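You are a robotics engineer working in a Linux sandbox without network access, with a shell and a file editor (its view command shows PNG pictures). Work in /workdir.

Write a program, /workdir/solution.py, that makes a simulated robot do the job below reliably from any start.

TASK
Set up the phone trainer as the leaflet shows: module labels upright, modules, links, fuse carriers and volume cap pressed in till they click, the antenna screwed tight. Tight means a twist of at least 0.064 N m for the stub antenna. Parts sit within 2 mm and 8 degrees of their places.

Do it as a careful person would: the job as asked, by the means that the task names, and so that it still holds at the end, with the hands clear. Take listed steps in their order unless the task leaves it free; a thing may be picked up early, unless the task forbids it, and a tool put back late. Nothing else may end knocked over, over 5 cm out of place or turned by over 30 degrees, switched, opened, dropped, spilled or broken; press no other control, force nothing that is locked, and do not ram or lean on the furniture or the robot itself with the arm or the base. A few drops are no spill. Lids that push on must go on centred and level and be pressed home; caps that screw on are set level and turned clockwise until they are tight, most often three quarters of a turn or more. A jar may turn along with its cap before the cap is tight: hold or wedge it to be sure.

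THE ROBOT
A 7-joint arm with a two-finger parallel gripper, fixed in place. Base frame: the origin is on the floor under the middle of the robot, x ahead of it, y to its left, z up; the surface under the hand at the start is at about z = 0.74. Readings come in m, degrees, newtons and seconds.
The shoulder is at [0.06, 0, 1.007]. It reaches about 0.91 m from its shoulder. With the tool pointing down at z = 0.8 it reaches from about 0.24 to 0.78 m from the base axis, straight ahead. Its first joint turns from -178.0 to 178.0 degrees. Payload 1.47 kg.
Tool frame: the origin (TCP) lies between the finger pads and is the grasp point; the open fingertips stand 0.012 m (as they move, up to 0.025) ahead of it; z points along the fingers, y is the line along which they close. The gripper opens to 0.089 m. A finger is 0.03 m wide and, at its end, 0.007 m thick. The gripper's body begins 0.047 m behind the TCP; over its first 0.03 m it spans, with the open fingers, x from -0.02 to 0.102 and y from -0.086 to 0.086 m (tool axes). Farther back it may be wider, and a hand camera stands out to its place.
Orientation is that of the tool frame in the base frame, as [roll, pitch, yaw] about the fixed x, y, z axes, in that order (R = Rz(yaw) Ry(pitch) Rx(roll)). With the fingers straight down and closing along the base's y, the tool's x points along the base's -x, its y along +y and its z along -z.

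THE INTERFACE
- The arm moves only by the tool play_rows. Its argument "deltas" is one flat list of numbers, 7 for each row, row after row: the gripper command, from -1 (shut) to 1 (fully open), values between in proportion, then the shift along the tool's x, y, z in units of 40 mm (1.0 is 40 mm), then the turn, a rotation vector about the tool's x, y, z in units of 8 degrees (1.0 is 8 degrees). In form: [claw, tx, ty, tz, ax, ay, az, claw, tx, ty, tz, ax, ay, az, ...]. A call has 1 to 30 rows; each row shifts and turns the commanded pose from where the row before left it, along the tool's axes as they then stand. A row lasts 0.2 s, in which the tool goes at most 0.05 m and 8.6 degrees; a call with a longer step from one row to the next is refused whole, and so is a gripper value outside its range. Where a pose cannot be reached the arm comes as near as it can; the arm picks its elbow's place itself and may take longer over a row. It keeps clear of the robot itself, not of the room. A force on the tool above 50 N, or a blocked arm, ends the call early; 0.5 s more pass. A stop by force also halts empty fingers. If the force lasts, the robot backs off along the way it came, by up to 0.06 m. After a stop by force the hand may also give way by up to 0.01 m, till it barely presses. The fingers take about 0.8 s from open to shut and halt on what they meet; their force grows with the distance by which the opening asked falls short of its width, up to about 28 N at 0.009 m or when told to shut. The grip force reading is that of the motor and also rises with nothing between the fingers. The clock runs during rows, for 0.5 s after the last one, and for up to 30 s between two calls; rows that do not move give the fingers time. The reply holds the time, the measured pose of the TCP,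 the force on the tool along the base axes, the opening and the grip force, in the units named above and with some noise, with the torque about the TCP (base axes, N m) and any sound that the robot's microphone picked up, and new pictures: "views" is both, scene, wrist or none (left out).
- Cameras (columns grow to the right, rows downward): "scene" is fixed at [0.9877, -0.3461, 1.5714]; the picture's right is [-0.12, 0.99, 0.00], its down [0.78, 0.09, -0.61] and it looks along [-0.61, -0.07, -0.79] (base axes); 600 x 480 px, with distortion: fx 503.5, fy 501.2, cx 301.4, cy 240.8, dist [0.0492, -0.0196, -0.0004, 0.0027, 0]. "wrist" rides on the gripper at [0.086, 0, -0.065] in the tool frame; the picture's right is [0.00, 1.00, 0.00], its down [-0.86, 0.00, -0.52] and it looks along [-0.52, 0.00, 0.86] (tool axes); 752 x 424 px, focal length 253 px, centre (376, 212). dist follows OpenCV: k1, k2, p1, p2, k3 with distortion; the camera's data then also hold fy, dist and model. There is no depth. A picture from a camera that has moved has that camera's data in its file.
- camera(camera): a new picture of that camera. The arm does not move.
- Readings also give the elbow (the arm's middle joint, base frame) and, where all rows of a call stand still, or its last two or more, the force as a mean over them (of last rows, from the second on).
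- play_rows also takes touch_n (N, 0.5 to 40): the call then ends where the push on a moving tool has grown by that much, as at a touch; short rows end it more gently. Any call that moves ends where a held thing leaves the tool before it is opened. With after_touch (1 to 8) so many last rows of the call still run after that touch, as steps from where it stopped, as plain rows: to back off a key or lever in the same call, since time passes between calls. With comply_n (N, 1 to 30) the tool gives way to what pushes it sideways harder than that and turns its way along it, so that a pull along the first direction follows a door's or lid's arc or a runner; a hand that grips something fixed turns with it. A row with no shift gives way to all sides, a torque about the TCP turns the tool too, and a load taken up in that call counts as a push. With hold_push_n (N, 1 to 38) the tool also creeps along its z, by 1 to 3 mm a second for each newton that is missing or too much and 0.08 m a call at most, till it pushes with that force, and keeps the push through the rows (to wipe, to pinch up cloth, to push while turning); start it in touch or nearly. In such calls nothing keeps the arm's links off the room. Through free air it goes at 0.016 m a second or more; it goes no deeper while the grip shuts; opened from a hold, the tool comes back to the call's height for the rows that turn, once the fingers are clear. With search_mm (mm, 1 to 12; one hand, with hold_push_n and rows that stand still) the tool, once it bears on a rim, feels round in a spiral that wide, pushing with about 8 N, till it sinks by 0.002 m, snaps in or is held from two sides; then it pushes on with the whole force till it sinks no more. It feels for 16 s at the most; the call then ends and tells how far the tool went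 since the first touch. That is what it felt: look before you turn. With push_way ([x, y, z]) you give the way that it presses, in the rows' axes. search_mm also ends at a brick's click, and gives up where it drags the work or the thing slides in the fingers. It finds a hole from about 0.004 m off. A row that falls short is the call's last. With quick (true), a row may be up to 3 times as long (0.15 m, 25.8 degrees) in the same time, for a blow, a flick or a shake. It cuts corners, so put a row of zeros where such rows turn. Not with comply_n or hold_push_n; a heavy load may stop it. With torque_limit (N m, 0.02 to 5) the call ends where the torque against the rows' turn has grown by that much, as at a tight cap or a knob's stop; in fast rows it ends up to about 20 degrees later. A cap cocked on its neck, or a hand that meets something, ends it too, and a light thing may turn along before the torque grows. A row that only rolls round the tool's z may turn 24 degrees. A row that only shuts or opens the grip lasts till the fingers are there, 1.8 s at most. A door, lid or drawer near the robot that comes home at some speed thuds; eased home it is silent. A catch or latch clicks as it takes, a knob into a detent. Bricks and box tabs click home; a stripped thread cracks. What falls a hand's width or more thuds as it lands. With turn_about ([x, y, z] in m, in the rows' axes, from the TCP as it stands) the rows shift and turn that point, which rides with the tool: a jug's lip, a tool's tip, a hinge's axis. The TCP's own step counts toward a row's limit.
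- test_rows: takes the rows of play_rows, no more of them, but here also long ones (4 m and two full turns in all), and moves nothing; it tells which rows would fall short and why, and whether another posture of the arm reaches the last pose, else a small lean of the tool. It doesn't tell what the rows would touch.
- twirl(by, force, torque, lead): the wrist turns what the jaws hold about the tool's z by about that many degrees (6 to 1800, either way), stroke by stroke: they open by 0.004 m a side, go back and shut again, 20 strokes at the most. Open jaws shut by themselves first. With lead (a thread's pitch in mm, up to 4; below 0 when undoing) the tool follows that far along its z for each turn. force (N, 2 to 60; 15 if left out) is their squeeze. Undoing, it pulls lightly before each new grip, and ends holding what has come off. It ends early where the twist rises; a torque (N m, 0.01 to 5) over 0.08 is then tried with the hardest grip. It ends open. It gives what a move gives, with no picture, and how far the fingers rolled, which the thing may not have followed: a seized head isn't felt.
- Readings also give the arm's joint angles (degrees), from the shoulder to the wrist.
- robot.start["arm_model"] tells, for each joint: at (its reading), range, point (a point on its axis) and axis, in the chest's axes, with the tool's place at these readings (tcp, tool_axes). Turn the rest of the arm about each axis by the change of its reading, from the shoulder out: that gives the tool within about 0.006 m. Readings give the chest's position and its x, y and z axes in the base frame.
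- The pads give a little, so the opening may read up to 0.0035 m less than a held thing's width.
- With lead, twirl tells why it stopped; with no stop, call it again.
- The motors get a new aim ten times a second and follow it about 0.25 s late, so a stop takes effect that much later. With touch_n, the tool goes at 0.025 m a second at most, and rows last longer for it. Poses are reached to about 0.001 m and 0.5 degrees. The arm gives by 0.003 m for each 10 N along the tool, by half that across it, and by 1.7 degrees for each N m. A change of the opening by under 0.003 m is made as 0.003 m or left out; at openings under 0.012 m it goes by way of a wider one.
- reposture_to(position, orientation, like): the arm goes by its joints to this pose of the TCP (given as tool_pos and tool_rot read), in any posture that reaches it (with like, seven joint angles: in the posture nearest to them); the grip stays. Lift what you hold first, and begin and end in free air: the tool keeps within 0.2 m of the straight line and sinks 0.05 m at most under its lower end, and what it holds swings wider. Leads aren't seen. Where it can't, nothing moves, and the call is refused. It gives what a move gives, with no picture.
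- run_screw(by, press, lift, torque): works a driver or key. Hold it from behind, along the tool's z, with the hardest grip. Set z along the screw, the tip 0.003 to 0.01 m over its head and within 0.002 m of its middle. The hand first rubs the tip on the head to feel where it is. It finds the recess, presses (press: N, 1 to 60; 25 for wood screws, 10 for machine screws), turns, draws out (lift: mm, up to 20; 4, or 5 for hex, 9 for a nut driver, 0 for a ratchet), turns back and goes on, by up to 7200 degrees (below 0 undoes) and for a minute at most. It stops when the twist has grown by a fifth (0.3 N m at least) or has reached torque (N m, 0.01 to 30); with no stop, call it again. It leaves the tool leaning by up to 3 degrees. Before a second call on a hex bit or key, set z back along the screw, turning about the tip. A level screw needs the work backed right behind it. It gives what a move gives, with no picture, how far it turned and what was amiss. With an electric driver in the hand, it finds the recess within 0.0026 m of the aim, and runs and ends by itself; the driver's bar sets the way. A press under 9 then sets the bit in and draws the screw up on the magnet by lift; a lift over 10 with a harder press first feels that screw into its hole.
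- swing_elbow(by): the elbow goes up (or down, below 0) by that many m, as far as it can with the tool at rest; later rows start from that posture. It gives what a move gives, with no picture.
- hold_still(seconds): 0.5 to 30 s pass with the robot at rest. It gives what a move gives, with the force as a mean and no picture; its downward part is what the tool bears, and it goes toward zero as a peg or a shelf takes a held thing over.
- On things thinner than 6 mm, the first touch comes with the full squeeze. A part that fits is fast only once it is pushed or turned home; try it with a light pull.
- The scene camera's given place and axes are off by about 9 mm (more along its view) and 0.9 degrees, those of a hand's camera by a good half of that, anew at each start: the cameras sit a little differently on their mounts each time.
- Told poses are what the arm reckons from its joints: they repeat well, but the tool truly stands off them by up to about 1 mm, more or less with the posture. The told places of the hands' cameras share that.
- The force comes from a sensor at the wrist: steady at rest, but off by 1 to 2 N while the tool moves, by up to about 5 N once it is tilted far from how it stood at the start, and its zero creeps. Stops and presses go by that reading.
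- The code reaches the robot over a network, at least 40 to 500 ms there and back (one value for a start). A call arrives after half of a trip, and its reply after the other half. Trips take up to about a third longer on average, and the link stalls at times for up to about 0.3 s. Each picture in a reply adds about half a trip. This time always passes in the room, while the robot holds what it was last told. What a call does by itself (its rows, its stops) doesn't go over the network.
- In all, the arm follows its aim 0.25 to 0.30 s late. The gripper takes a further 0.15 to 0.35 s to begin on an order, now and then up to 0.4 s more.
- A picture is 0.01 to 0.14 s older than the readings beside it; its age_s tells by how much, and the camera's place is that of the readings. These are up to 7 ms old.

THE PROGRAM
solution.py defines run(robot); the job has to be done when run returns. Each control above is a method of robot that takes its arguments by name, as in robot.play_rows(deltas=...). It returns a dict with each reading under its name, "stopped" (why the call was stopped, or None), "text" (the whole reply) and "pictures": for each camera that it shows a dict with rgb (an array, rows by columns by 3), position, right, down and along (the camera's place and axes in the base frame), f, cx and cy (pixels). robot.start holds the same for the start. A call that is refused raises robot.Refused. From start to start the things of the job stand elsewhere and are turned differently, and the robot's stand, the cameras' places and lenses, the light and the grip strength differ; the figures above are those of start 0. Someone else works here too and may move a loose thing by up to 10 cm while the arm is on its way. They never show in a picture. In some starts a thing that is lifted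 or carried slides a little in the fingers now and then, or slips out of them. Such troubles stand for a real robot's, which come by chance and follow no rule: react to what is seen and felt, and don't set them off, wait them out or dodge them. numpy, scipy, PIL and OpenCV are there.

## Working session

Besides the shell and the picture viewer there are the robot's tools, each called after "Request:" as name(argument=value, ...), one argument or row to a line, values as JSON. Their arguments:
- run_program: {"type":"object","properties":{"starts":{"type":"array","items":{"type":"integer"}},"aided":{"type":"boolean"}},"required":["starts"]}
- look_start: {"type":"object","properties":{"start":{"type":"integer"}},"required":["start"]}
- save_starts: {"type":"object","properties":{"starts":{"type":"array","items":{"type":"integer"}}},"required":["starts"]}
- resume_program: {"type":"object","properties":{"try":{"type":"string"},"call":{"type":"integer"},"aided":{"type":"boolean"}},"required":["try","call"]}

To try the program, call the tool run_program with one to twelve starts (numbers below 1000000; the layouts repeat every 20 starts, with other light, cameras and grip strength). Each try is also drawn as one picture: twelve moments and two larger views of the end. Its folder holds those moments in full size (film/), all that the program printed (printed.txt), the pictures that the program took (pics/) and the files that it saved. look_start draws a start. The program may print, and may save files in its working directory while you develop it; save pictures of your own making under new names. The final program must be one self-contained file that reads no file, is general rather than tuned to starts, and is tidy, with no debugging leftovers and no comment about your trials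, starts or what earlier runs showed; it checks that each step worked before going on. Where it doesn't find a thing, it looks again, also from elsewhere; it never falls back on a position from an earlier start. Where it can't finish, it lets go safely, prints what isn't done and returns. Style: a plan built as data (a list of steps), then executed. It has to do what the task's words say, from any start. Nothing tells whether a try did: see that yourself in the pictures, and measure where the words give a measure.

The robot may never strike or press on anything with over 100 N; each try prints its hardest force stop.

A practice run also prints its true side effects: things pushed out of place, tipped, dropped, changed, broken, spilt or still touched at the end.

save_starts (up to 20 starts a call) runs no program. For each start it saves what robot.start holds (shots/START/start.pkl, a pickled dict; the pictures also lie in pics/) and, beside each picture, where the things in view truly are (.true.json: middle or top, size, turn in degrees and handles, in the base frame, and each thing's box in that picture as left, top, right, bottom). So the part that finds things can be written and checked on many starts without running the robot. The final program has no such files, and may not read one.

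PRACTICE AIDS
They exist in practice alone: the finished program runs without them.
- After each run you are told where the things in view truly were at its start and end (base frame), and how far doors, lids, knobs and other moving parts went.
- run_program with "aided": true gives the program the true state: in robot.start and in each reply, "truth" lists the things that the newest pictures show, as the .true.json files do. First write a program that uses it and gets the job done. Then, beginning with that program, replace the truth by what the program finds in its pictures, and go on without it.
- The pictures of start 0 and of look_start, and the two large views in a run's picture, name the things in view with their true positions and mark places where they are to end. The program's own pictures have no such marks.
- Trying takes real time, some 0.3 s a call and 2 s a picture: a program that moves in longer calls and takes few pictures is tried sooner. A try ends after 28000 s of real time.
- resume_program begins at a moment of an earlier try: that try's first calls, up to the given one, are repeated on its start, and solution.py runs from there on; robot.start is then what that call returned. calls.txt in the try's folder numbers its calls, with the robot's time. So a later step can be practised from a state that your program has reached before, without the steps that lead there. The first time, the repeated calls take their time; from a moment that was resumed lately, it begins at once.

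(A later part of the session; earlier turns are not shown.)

View /workdir/dev/a.png

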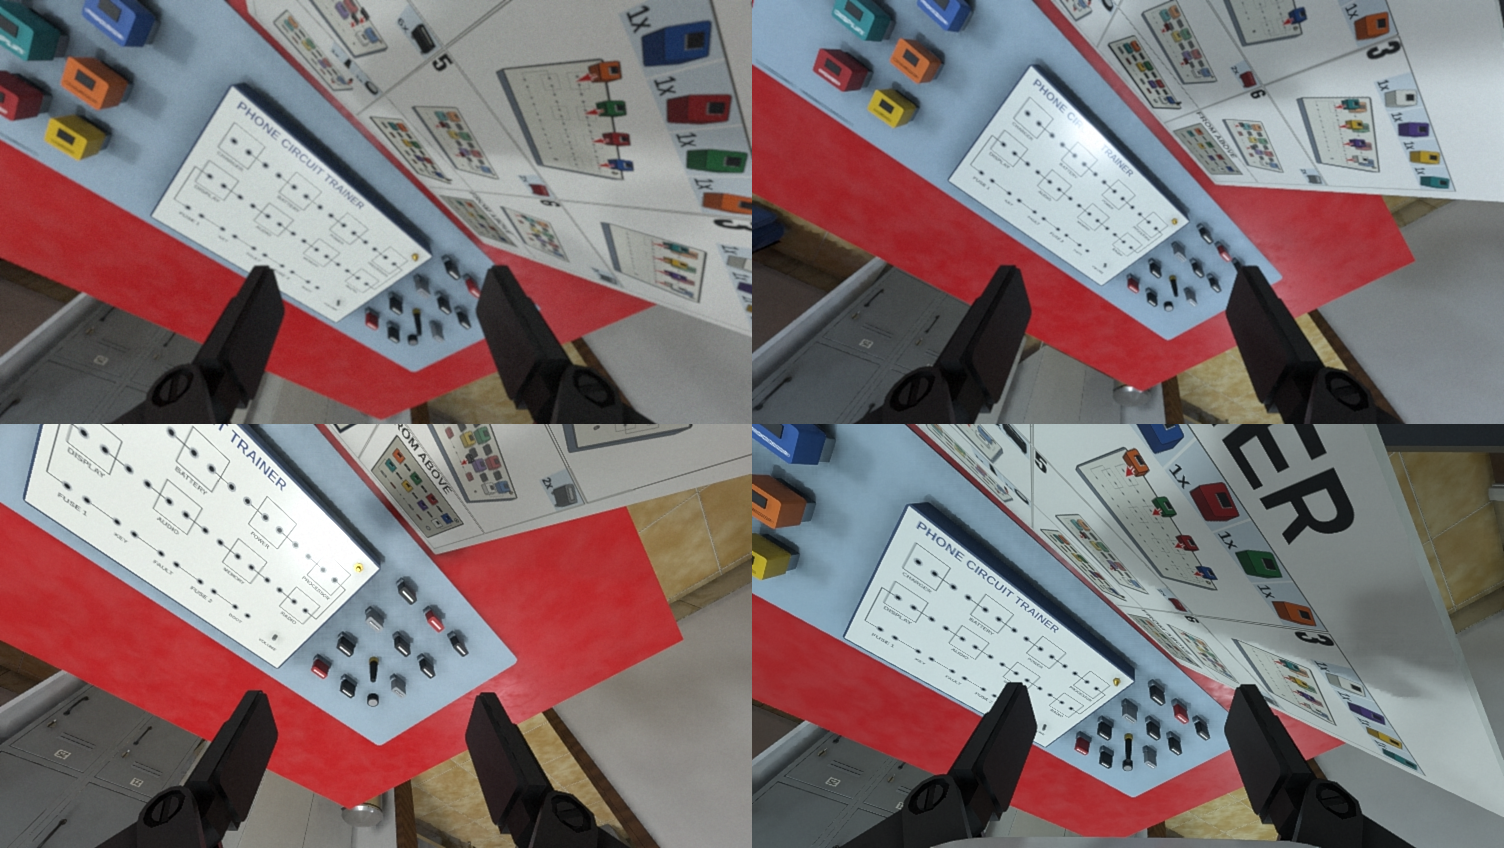

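```bash
cd /workdir; cat > dev/tri0.py <<'E'
import pickle, numpy as np, cv2
def ray(p,px):
    K=np.array([[p['f'],0,p['cx']],[0,p.get('fy',p['f']),p['cy']],[0,0,1]])
    n=cv2.undistortPoints(np.array([[px]],float),K,np.array(p.get('dist',[0,0,0,0,0]),float))[0,0]
    d=n[0]*p['right']+n[1]*p['down']+p['along']
    return p['position'],d/np.linalg.norm(d)
def tri(rs):
    A=sum(np.eye(3)-np.outer(d,d) for o,d in rs); b=sum((np.eye(3)-np.outer(d,d))@o for o,d in rs)
    return np.linalg.solve(A,b)
P={s:pickle.load(open(f'shots/{s}/start.pkl','rb'))['pictures']['scene'] for s in range(20)}
a=np.radians(45); R=np.array([[np.cos(a),np.sin(a),0],[-np.sin(a),np.cos(a),0],[0,0,1]]); c=np.array([.414,-.484,0])
for name,obs in dict(tl={9:(340,42),16:(115,110),15:(141,15),17:(123,84)},tr={9:(517,134),16:(347,52),12:(380,31),17:(353,25)},bl={9:(289,171),16:(170,238),12:(178,203),17:(177,216)},br={9:(433,279),16:(360,185),12:(378,176),17:(365,162)}).items():
    print(name,R@(tri([ray(P[s],px) for s,px in obs.items()])-c))
E
python3 dev/tri0.py
```

```text
tl [-0.19622458  0.29948524  1.03110732]
tr [0.20582993 0.30236045 1.02689917]
bl [-0.19778038  0.16152082  0.77741499]
br [0.20838939 0.16149303 0.77841537]
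```

```bash
cd /workdir; cat > dev/lib0.py <<'E'
import numpy as np, cv2, pickle
from scipy.spatial.transform import Rotation as Rot
def rot_of(r): return Rot.from_euler('xyz', r['tool_rot'], degrees=True).as_matrix()
def down(yaw, tilt=0.0):
    return (Rot.from_euler('z', yaw, degrees=True)*Rot.from_euler('x',180,degrees=True)*Rot.from_euler('y',tilt,degrees=True)).as_matrix()
class Arm:
    def __init__(s, robot):
        s.robot=robot; s.r=robot.start; s.claw=1.0
    def pose(s): return np.array(s.r['tool_pos']), rot_of(s.r)
    def rows(s,p0,R0,p1,R1,step=0.04,turn=8.0):
        rv=Rot.from_matrix(R0.T@R1).as_rotvec(degrees=True)
        n=max(1,int(np.ceil(max(np.linalg.norm(p1-p0)/step,np.linalg.norm(rv)/turn))))
        out=[];R=R0
        for i in range(n):
            out.append([s.claw,*(R.T@(p1-p0)/n/0.04),*(rv/n/8)])
            R=R@Rot.from_rotvec(rv/n,degrees=True).as_matrix()
        return out
    def play(s,rows,**k):
        s.r=s.robot.play_rows(deltas=[float(x) for r in rows for x in r],**k); return s.r
    def go(s,p,R=None,views='none',still=0,step=0.04,**k):
        p0,R0=s.pose()
        if R is None: R=R0
        rows=s.rows(p0,R0,np.array(p,float),R,step)+[[s.claw,0,0,0,0,0,0]]*still
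        while len(rows)>30:
            s.play(rows[:30],views='none'); rows=rows[30:]
        s.play(rows,views=views,**k)
        q,Q=s.pose()
        print('go',np.round(p,4),'err mm',np.round((q-p)*1000,1),'deg',np.round(Rot.from_matrix(R.T@Q).as_rotvec(degrees=True),2),'J',s.r['joint angles'],'F',s.r['force'],s.r['stopped'],'t',s.r['clock'])
        return s.r
E
cat dev/lib0.py > solution.py; cat >> solution.py <<'E'
def run(robot):
    a=Arm(robot)
    c=np.array([.414,-.484,0]); U=np.array([1,1,0])/2**.5; V=np.array([-1,1,0])/2**.5; Z=np.array([0,0,1.])
    P=lambda u,v,z: c+u*U+v*V+z*Z
    p,R=a.pose()
    a.go([p[0],p[1],1.12])
    print(a.r['text'])
    a.go(P(0,0.08,1.10),down(-135))
    a.go(P(0,0.08,1.05),down(-45))
    shots=[]
    for (v,z) in [(0.19,0.985),(0.145,0.905),(0.10,0.83)]:
        for u in (-0.13,0,0.13):
            shots.append(a.go(P(u,v,z),down(-45,-15),views='wrist',still=2))
    shots.append(a.go(P(0,0.02,0.90),down(-45),views='wrist',still=2))
    shots.append(a.go(P(0,0.0,0.86),down(-45,20),views='wrist',still=2))
    shots.append(a.go(P(0.27,0.0,0.86),down(-45),views='wrist',still=2))
    shots.append(a.go(P(0.27,-0.06,0.83),down(-45),views='wrist',still=2))
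    a.go(P(0,0.0,0.88),down(-45))
    shots.append(a.go(P(-0.3,-0.03,0.84),down(-45),views='both',still=2))
    print(a.r['text'])
    pickle.dump(shots,open('shots.pkl','wb'))
E
python3 -c "
import sys; sys.path.insert(0,'dev')
from lib0 import *
print(down(-45,-15))"
```

```text
[[ 6.83012702e-01 -7.07106781e-01 -1.83012702e-01]
 [-6.83012702e-01 -7.07106781e-01  1.83012702e-01]
 [-2.58819045e-01  1.11022302e-16 -9.65925826e-01]]
```

Request:
run_program(
  starts=[3],
)

```text
start 3: the program ran to its end; ended at 40 s after 18 calls; force stops 0; side effects: none; picture: runs/003_start3/film.png
truly, at the start (base frame, m): phone trainer panel middle [0.414, -0.484, 0.764], turned 45.0 degrees; orange charger module middle [0.214, -0.67, 0.762], turned 45.0 degrees; green battery module middle [0.067, -0.704, 0.762], turned 45.0 degrees; red power module middle [0.226, -0.771, 0.762], turned 45.0 degrees; blue processor module middle [0.158, -0.613, 0.762], turned 45.0 degrees; teal display module middle [0.169, -0.715, 0.762], turned 45.0 degrees; yellow audio module middle [0.271, -0.726, 0.762], turned 45.0 degrees; purple memory module middle [0.112, -0.658, 0.762], turned 45.0 degrees; white radio module middle [0.124, -0.76, 0.762], turned 45.0 degrees; black bridging link middle [0.486, -0.25, 0.761], turned 45.0 degrees; black bridging link middle [0.571, -0.165, 0.761], turned 45.0 degrees; black bridging link middle [0.572, -0.251, 0.761], turned 45.0 degrees; black bridging link middle [0.614, -0.209, 0.761], turned 45.0 degrees; black bridging link middle [0.573, -0.337, 0.761], turned 45.0 degrees; black bridging link middle [0.66, -0.339, 0.761], turned 45.0 degrees; red bridging link middle [0.528, -0.207, 0.761], turned 45.0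 degrees
truly, at the end (base frame, m): phone trainer panel middle [0.414, -0.484, 0.764], turned 45.0 degrees; orange charger module middle [0.214, -0.67, 0.762], turned 45.0 degrees; green battery module middle [0.067, -0.704, 0.762], turned 45.0 degrees; red power module middle [0.226, -0.771, 0.762], turned 45.0 degrees; blue processor module middle [0.158, -0.613, 0.762], turned 45.0 degrees; teal display module middle [0.169, -0.715, 0.762], turned 45.0 degrees; yellow audio module middle [0.271, -0.726, 0.762], turned 45.0 degrees; purple memory module middle [0.112, -0.658, 0.762], turned 45.0 degrees; white radio module middle [0.124, -0.76, 0.762], turned 45.0 degrees; black bridging link middle [0.486, -0.25, 0.761], turned 45.0 degrees; black bridging link middle [0.571, -0.165, 0.761], turned 45.0 degrees; black bridging link middle [0.572, -0.251, 0.761], turned 45.0 degrees; black bridging link middle [0.614, -0.209, 0.761], turned 45.0 degrees; black bridging link middle [0.573, -0.337, 0.761], turned 45.0 degrees; black bridging link middle [0.66, -0.339, 0.761], turned 45.0 degrees; red bridging link middle [0.528, -0.207, 0.761], turned 45.0 degrees
ne t 15.9
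go [ 0.3115 -0.3815  0.905 ] err mm [0.1 0.6 0.8] deg [ 0.07  0.1  -0.1 ] J [-116.3, 30.9, 71.6, 108.4, -29.3, 79.5, 11.6] F [-0.2, -0.2, 0.1] None t 17.8
go [ 0.4034 -0.2895  0.905 ] err mm [-0.6  0.3  0. ] deg [0.1 0.  0. ] J [-104.4, 31.0, 73.9, 110.3, -26.1, 77.8, 25.5] F [0.0, -0.4, -0.2] None t 19.7
go [ 0.2514 -0.5052  0.83  ] err mm [ 0.8 -0.5  0.1] deg [ 0.1  0.1 -0. ] J [-107.7, 47.7, 55.6, 90.6, -41.5, 79.7, 2.7] F [-0.2, -0.1, -0.1] None t 22.3
go [ 0.3433 -0.4133  0.83  ] err mm [ 0.6  0.3 -0.4] deg [-0.05  0.   -0.19] J [-102.5, 43.8, 60.0, 101.0, -38.4, 75.9, 16.0] F [0.1, 0.0, 0.1] None t 24.2
go [ 0.4352 -0.3214  0.83  ] err mm [-1.1 -0.   0. ] deg [-0.17 -0.    0.1 ] J [-91.1, 43.6, 61.6, 103.0, -35.7, 74.2, 29.0] F [0.1, -0.2, 0.0] None t 26.1
go [ 0.3999 -0.4699  0.9   ] err mm [-0.2 -0.4 -0.3] deg [ 0.2  0.1 -0.1] J [-102.1, 42.2, 63.6, 93.5, -39.7, 69.8, 14.9] F [0.1, 0.0, 0.1] None t 28.2
go [ 0.414 -0.484  0.86 ] err mm [0.5 0.1 0.2] deg [ 0.  -0.2 -0. ] J [-109.8, 39.3, 61.1, 111.8, -52.3, 36.6, 24.2] F [0.5, 0.0, 0.6] None t 30.0
go [ 0.6049 -0.2931  0.86  ] err mm [ 0.4 -0.5 -0.9] deg [ 0.1 -0.1  0.2] J [-67.2, 50.0, 56.6, 83.9, -42.9, 69.5, 40.4] F [0.2, -0.4, 0.2] None t 32.5
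go [ 0.6473 -0.3355  0.83  ] err mm [ 0.1 -0.4  0.8] deg [-0.2  0.2 -0.3] J [-56.4, 60.9, 50.5, 63.4, -44.9, 73.7, 34.3] F [0.2, 0.0, 0.1] None t 34.0
go [ 0.414 -0.484  0.88 ] err mm [0.7 2.2 0.4] deg [-0.   0.  -0.2] J [-97.0, 45.4, 59.7, 89.5, -41.1, 69.3, 15.2] F [0.5, 0.4, 0.5] None t 36.4
go [ 0.2231 -0.7173  0.84  ] err mm [ 2.8 24.1 22.9] deg [-0.3  0.3  0.5] J [-90.4, 68.8, 46.8, 35.7, -43.2, 85.1, -19.6] F [0.6, -0.1, -0.3] stopped in row 9: the arm was blocked (forearm on something outside); the commanded pose is now the measured one t 39.6
clock: 39.6
tool_pos: [0.2259, -0.6932, 0.8629]
tool_rot: [179.7, -0.3, -45.5]
force: [0.6, -0.1, -0.3]
moment: [0.01, 0.08, -0.01]
grip_width: 0.0887
finger_force: 0.0
joint angles: [-90.4, 68.8, 46.8, 35.7, -43.2, 85.1, -19.6]
elbow: [0.096, -0.286, 1.079]
out of reach, approached as far as the arm can: row 8 (row 8: the arm is stretched; short by 0.027 m and 0.0 degrees)
joints allow a turn about the tool's z of: [200.0, -150.0]
the forearm leant on something, up to 36 N
chest position: [-0.0, 0.0, 1.0069]
chest axes: [[1.0, 0.0, 0.0], [0.0, 1.0, 0.0], [0.0, 0.0, 1.0]]
stops so far: 1
stopped in row 9: the arm was blocked (forearm on something outside); the commanded pose is now the measured one
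```

```bash
cd /workdir; ls runs/003_start3 runs/003_start3/pics runs/003_start3/film; head -30 runs/003_start3/printed.txt; cat runs/003_start3/calls.txt | cut -c1-200
```

```text
runs/003_start3:
calls.txt
film
film.png
pics
printed.txt
shots.pkl
solution.py

runs/003_start3/film:
00_0s.png
01_7s.png
02_7s.png
03_13s.png
04_20s.png
05_20s.png
06_26s.png
07_26s.png
08_33s.png
09_40s.png
10_40s.png
11_40s.png

runs/003_start3/pics:
000_scene.json
000_scene.png
000_wrist.json
000_wrist.png
005_wrist.json
005_wrist.png
006_wrist.json
006_wrist.png
007_wrist.json
007_wrist.png
009_wrist.json
009_wrist.png
010_wrist.json
010_wrist.png
011_wrist.json
011_wrist.png
013_wrist.json
013_wrist.png
014_wrist.json
014_wrist.png
015_wrist.json
015_wrist.png
017_wrist.json
017_wrist.png
018_wrist.json
018_wrist.png
019_wrist.json
019_wrist.png
021_wrist.json
021_wrist.png
023_scene.json
023_scene.png
023_wrist.json
023_wrist.png
go [ 0.4607 -0.0471  1.12  ] err mm [-0.5 -0.1  0.7] deg [0.1 0.  0. ] J [-96.6, -43.6, 57.2, 103.3, 36.2, 101.3, 139.8] F [0.1, 0.0, 0.1] None t 1.4
clock: 1.4
tool_pos: [0.4602, -0.0472, 1.1207]
tool_rot: [-179.9, 0.0, -179.9]
force: [0.1, 0.0, 0.1]
moment: [-0.01, 0.01, 0.0]
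grip_width: 0.0887
finger_force: 0.1
joint angles: [-96.6, -43.6, 57.2, 103.3, 36.2, 101.3, 139.8]
elbow: [0.1249, 0.1749, 1.239]
joints allow a turn about the tool's z of: [60.0, -340.0]
chest position: [-0.0, 0.0, 1.0069]
chest axes: [[1.0, 0.0, 0.0], [0.0, 1.0, 0.0], [0.0, 0.0, 1.0]]
go [ 0.3574 -0.4274  1.1   ] err mm [-0.2 -0.1 -1.2] deg [-0.2 -0.1  0.1] J [-107.6, 17.8, 64.2, 83.4, -15.8, 88.9, 90.8] F [0.5, 0.1, 0.1] None t 4.4
go [ 0.3574 -0.4274  1.05  ] err mm [0.9 0.8 0.4] deg [-0.2  0.2 -0.4] J [-119.6, 27.6, 81.9, 92.4, -27.7, 84.0, 9.0] F [0.2, -0.4, -0.2] None t 7.5
go [ 0.1877 -0.4416  0.985 ] err mm [-0.8  0.5 -0.6] deg [ 0.35 -0.1   0.19] J [-136.3, 28.8, 80.2, 100.5, -30.2, 91.1, -4.4] F [0.1, -0.2, -0.1] None t 9.5
go [ 0.2796 -0.3496  0.985 ] err mm [-0.   0.6 -0.8] deg [-0.05 -0.1  -0.19] J [-139.0, 22.7, 93.4, 110.6, -22.0, 87.3, 6.8] F [0.1, -0.4, -0.3] None t 11.4
go [ 0.3716 -0.2577  0.985 ] err mm [ 1.2 -0.2 -0.1] deg [-0.25 -0.1   0.19] J [-127.8, 17.2, 95.4, 112.3, -13.6, 84.7, 18.3] F [-0.2, -0.3, -0.3] None t 13.4
go [ 0.2195 -0.4734  0.905 ] err mm [-0.7 -0.5 -0.5] deg [0.08 0.1  0.29] J [-120.0, 36.7, 65.1, 98.2, -35.7, 83.6, -0.2] F [0.0, -0.4, 0.2] None t 15.9
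go [ 0.3115 -0.3815  0.905 ] err mm [0.1 0.6 0.8] deg [ 0.07  0.1  -0.1 ] J [-116.3, 30.9, 71.6, 108.4, -29.3, 79.5, 11.6] F [-0.2, -0.2, 0.1] None t 17.8
go [ 0.4034 -0.2895  0.905 ] err mm [-0.6  0.3  0. ] deg [0.1 0.  0. ] J [-104.4, 31.0, 73.9, 110.3, -26.1, 77.8, 25.5] F [0.0, -0.4, -0.2] None t 19.7
go [ 0.2514 -0.5052  0.83  ] err mm [ 0.8 -0.5  0.1] deg [ 0.1  0.1 -0. ] J [-107.7, 47.7, 55.6, 90.6, -41.5, 79.7, 2.7] F [-0.2, -0.1, -0.1] None t 22.3
go [ 0.3433 -0.4133  0.83  ] err mm [ 0.6  0.3 -0.4] deg [-0.05  0.   -0.19] J [-102.5, 43.8, 60.0, 101.0, -38.4, 75.9, 16.0] F [0.1, 0.0, 0.1] None t 24.2
go [ 0.4352 -0.3214  0.83  ] err mm [-1.1 -0.   0. ] deg [-0.17 -0.    0.1 ] J [-91.1, 43.6, 61.6, 103.0, -35.7, 74.2, 29.0] F [0.1, -0.2, 0.0] None t 26.1
go [ 0.3999 -0.4699  0.9   ] err mm [-0.2 -0.4 -0.3] deg [ 0.2  0.1 -0.1] J [-102.1, 42.2, 63.6, 93.5, -39.7, 69.8, 14.9] F [0.1, 0.0, 0.1] None t 28.2
go [ 0.414 -0.484  0.86 ] err mm [0.5 0.1 0.2] deg [ 0.  -0.2 -0. ] J [-109.8, 39.3, 61.1, 111.8, -52.3, 36.6, 24.2] F [0.5, 0.0, 0.6] None t 30.0
go [ 0.6049 -0.2931  0.86  ] err mm [ 0.4 -0.5 -0.9] deg [ 0.1 -0.1  0.2] J [-67.2, 50.0, 56.6, 83.9, -42.9, 69.5, 40.4] F [0.2, -0.4, 0.2] None t 32.5
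go [ 0.6473 -0.3355  0.83  ] err mm [ 0.1 -0.4  0.8] deg [-0.2  0.2 -0.3] J [-56.4, 60.9, 50.5, 63.4, -44.9, 73.7, 34.3] F [0.2, 0.0, 0.1] None t 34.0
go [ 0.414 -0.484  0.88 ] err mm [0.7 2.2 0.4] deg [-0.   0.  -0.2] J [-97.0, 45.4, 59.7, 89.5, -41.1, 69.3, 15.2] F [0.5, 0.4, 0.5] None t 36.4
go [ 0.2231 -0.7173  0.84  ] err mm [ 2.8 24.1 22.9] deg [-0.3  0.3  0.5] J [-90.4, 68.8, 46.8, 35.7, -43.2, 85.1, -19.6] F [0.6, -0.1, -0.3] stopped in row 9: the arm was blocked (forearm on something outside); the commanded pose is now the measured one t 39.6
1 1.4 s play_rows
2 4.4 s play_rows
3 7.5 s play_rows
4 9.5 s play_rows
5 11.4 s play_rows
6 13.4 s play_rows
7 15.9 s play_rows
8 17.8 s play_rows
9 19.7 s play_rows
10 22.3 s play_rows
11 24.2 s play_rows
12 26.1 s play_rows
13 28.2 s play_rows
14 30.0 s play_rows
15 32.5 s play_rows
16 34.0 s play_rows
17 36.4 s play_rows
18 39.6 s play_rows
```

View /workdir/runs/003_start3/film.png

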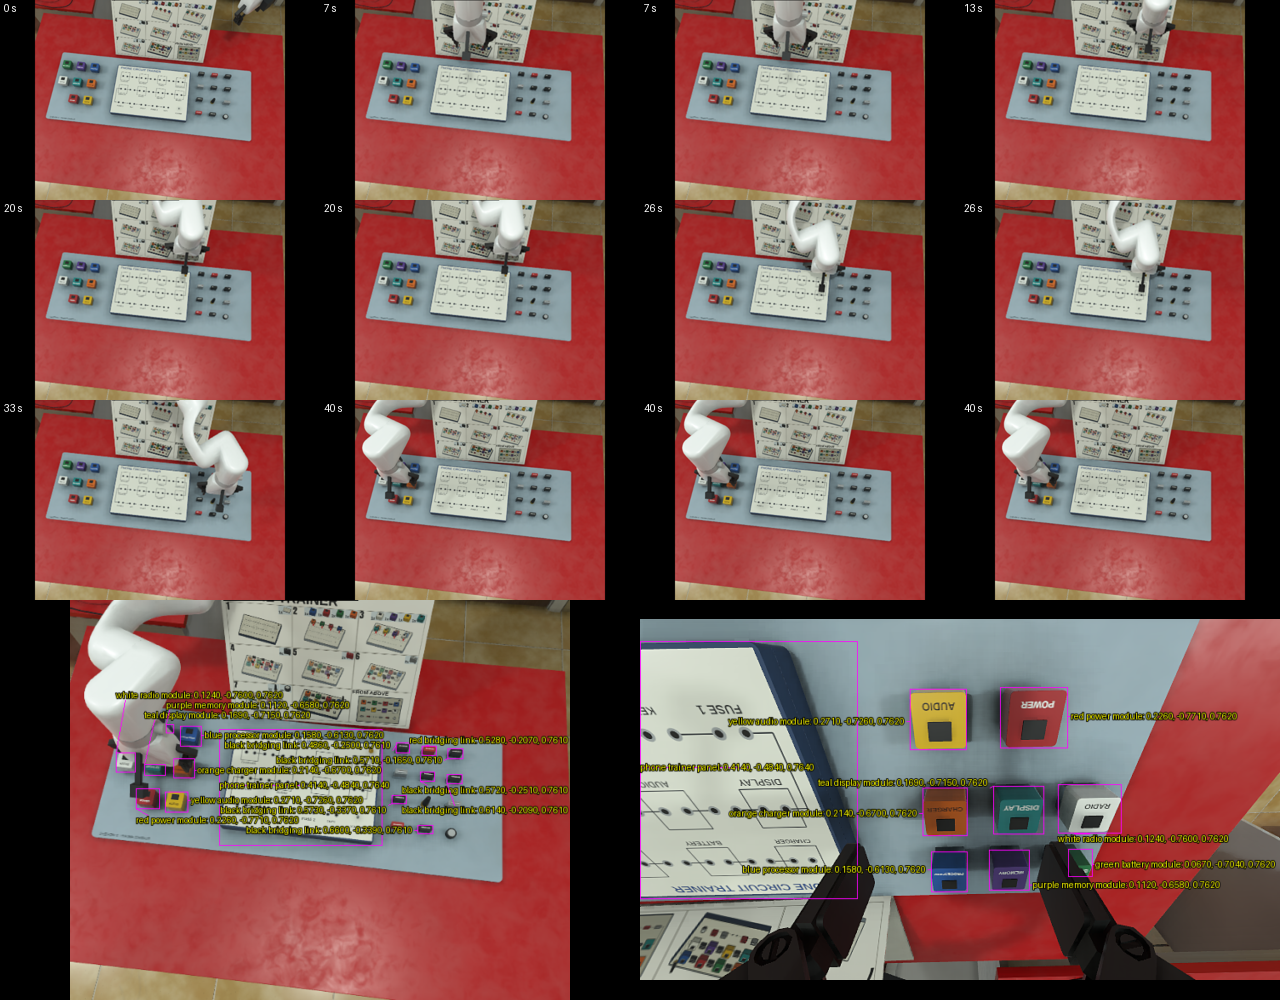

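```bash
cd /workdir; cat > dev/leaf.py <<'E'
import pickle, numpy as np, cv2
S=pickle.load(open('runs/003_start3/shots.pkl','rb'))
c=np.array([.414,-.484,0]); U=np.array([1,1,0])/2**.5; V=np.array([-1,1,0])/2**.5; Z=np.array([0,0,1.])
P=lambda u,v,z: c+u*U+v*V+z*Z
o=P(0,0.1615,0.778); up=P(0,0.301,1.029)-o; up/=np.linalg.norm(up)
def rect(p,o,a,b,ar,br,res):
    A,B=np.meshgrid(np.arange(*ar,res),np.arange(br[1],br[0],-res))
    X=o+A[...,None]*a+B[...,None]*b-p['position']
    z=X@p['along']
    return cv2.remap(p['rgb'][:,:,::-1],(p['cx']+p['f']*(X@p['right'])/z).astype('f4'),(p['cy']+p['f']*(X@p['down'])/z).astype('f4'),cv2.INTER_CUBIC)
for r,br in enumerate([(0.14,0.27),(0.05,0.18),(-0.04,0.09)]):
    cv2.imwrite(f'dev/leaf{r}.png',np.hstack([rect(S[r*3+k]['pictures']['wrist'],o,U,up,(u-0.075,u+0.075),br,0.00025) for k,u in enumerate((-0.13,0,0.13))]))
cv2.imwrite('dev/a.png',np.vstack([cv2.imread(f'dev/leaf{r}.png') for r in range(3)]))
E
python3 dev/leaf.py
```

```text
(no output)
```

View /workdir/dev/a.png

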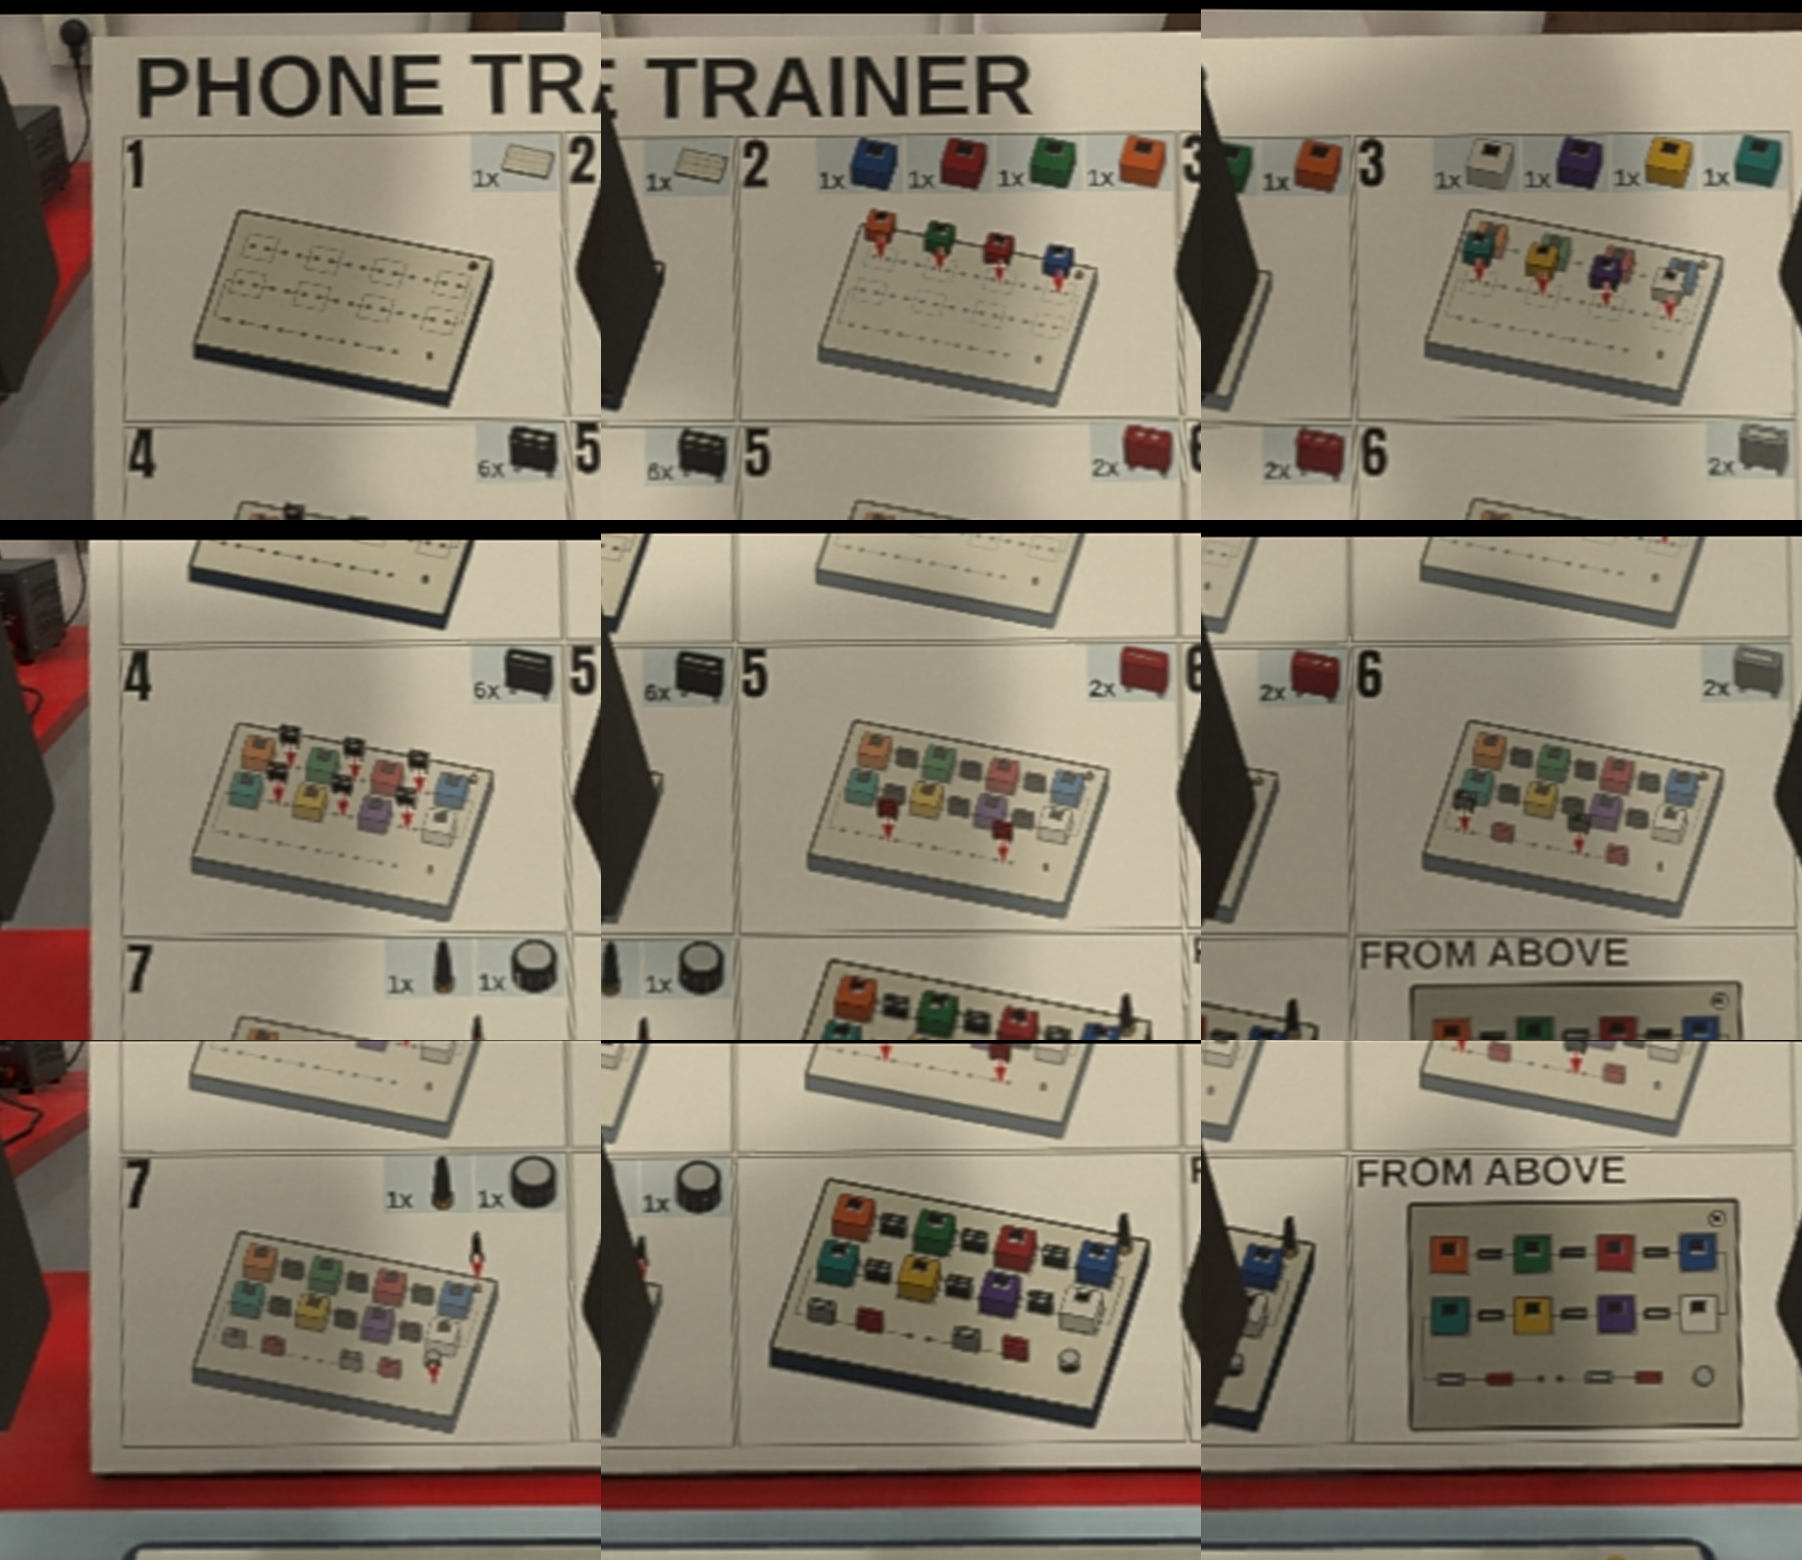

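```bash
cd /workdir; python3 -c "
import pickle, numpy as np, cv2
S=pickle.load(open('runs/003_start3/shots.pkl','rb'))
w=[s['pictures']['wrist']['rgb'][::-1,::-1,::-1] for s in S]
cv2.imwrite('dev/a.png',cv2.resize(w[10],None,fx=2,fy=2,interpolation=cv2.INTER_CUBIC))
cv2.imwrite('dev/b.png',cv2.resize(w[12][100:,100:650],None,fx=3,fy=3,interpolation=cv2.INTER_CUBIC))
"
```

```text
(no output)
```

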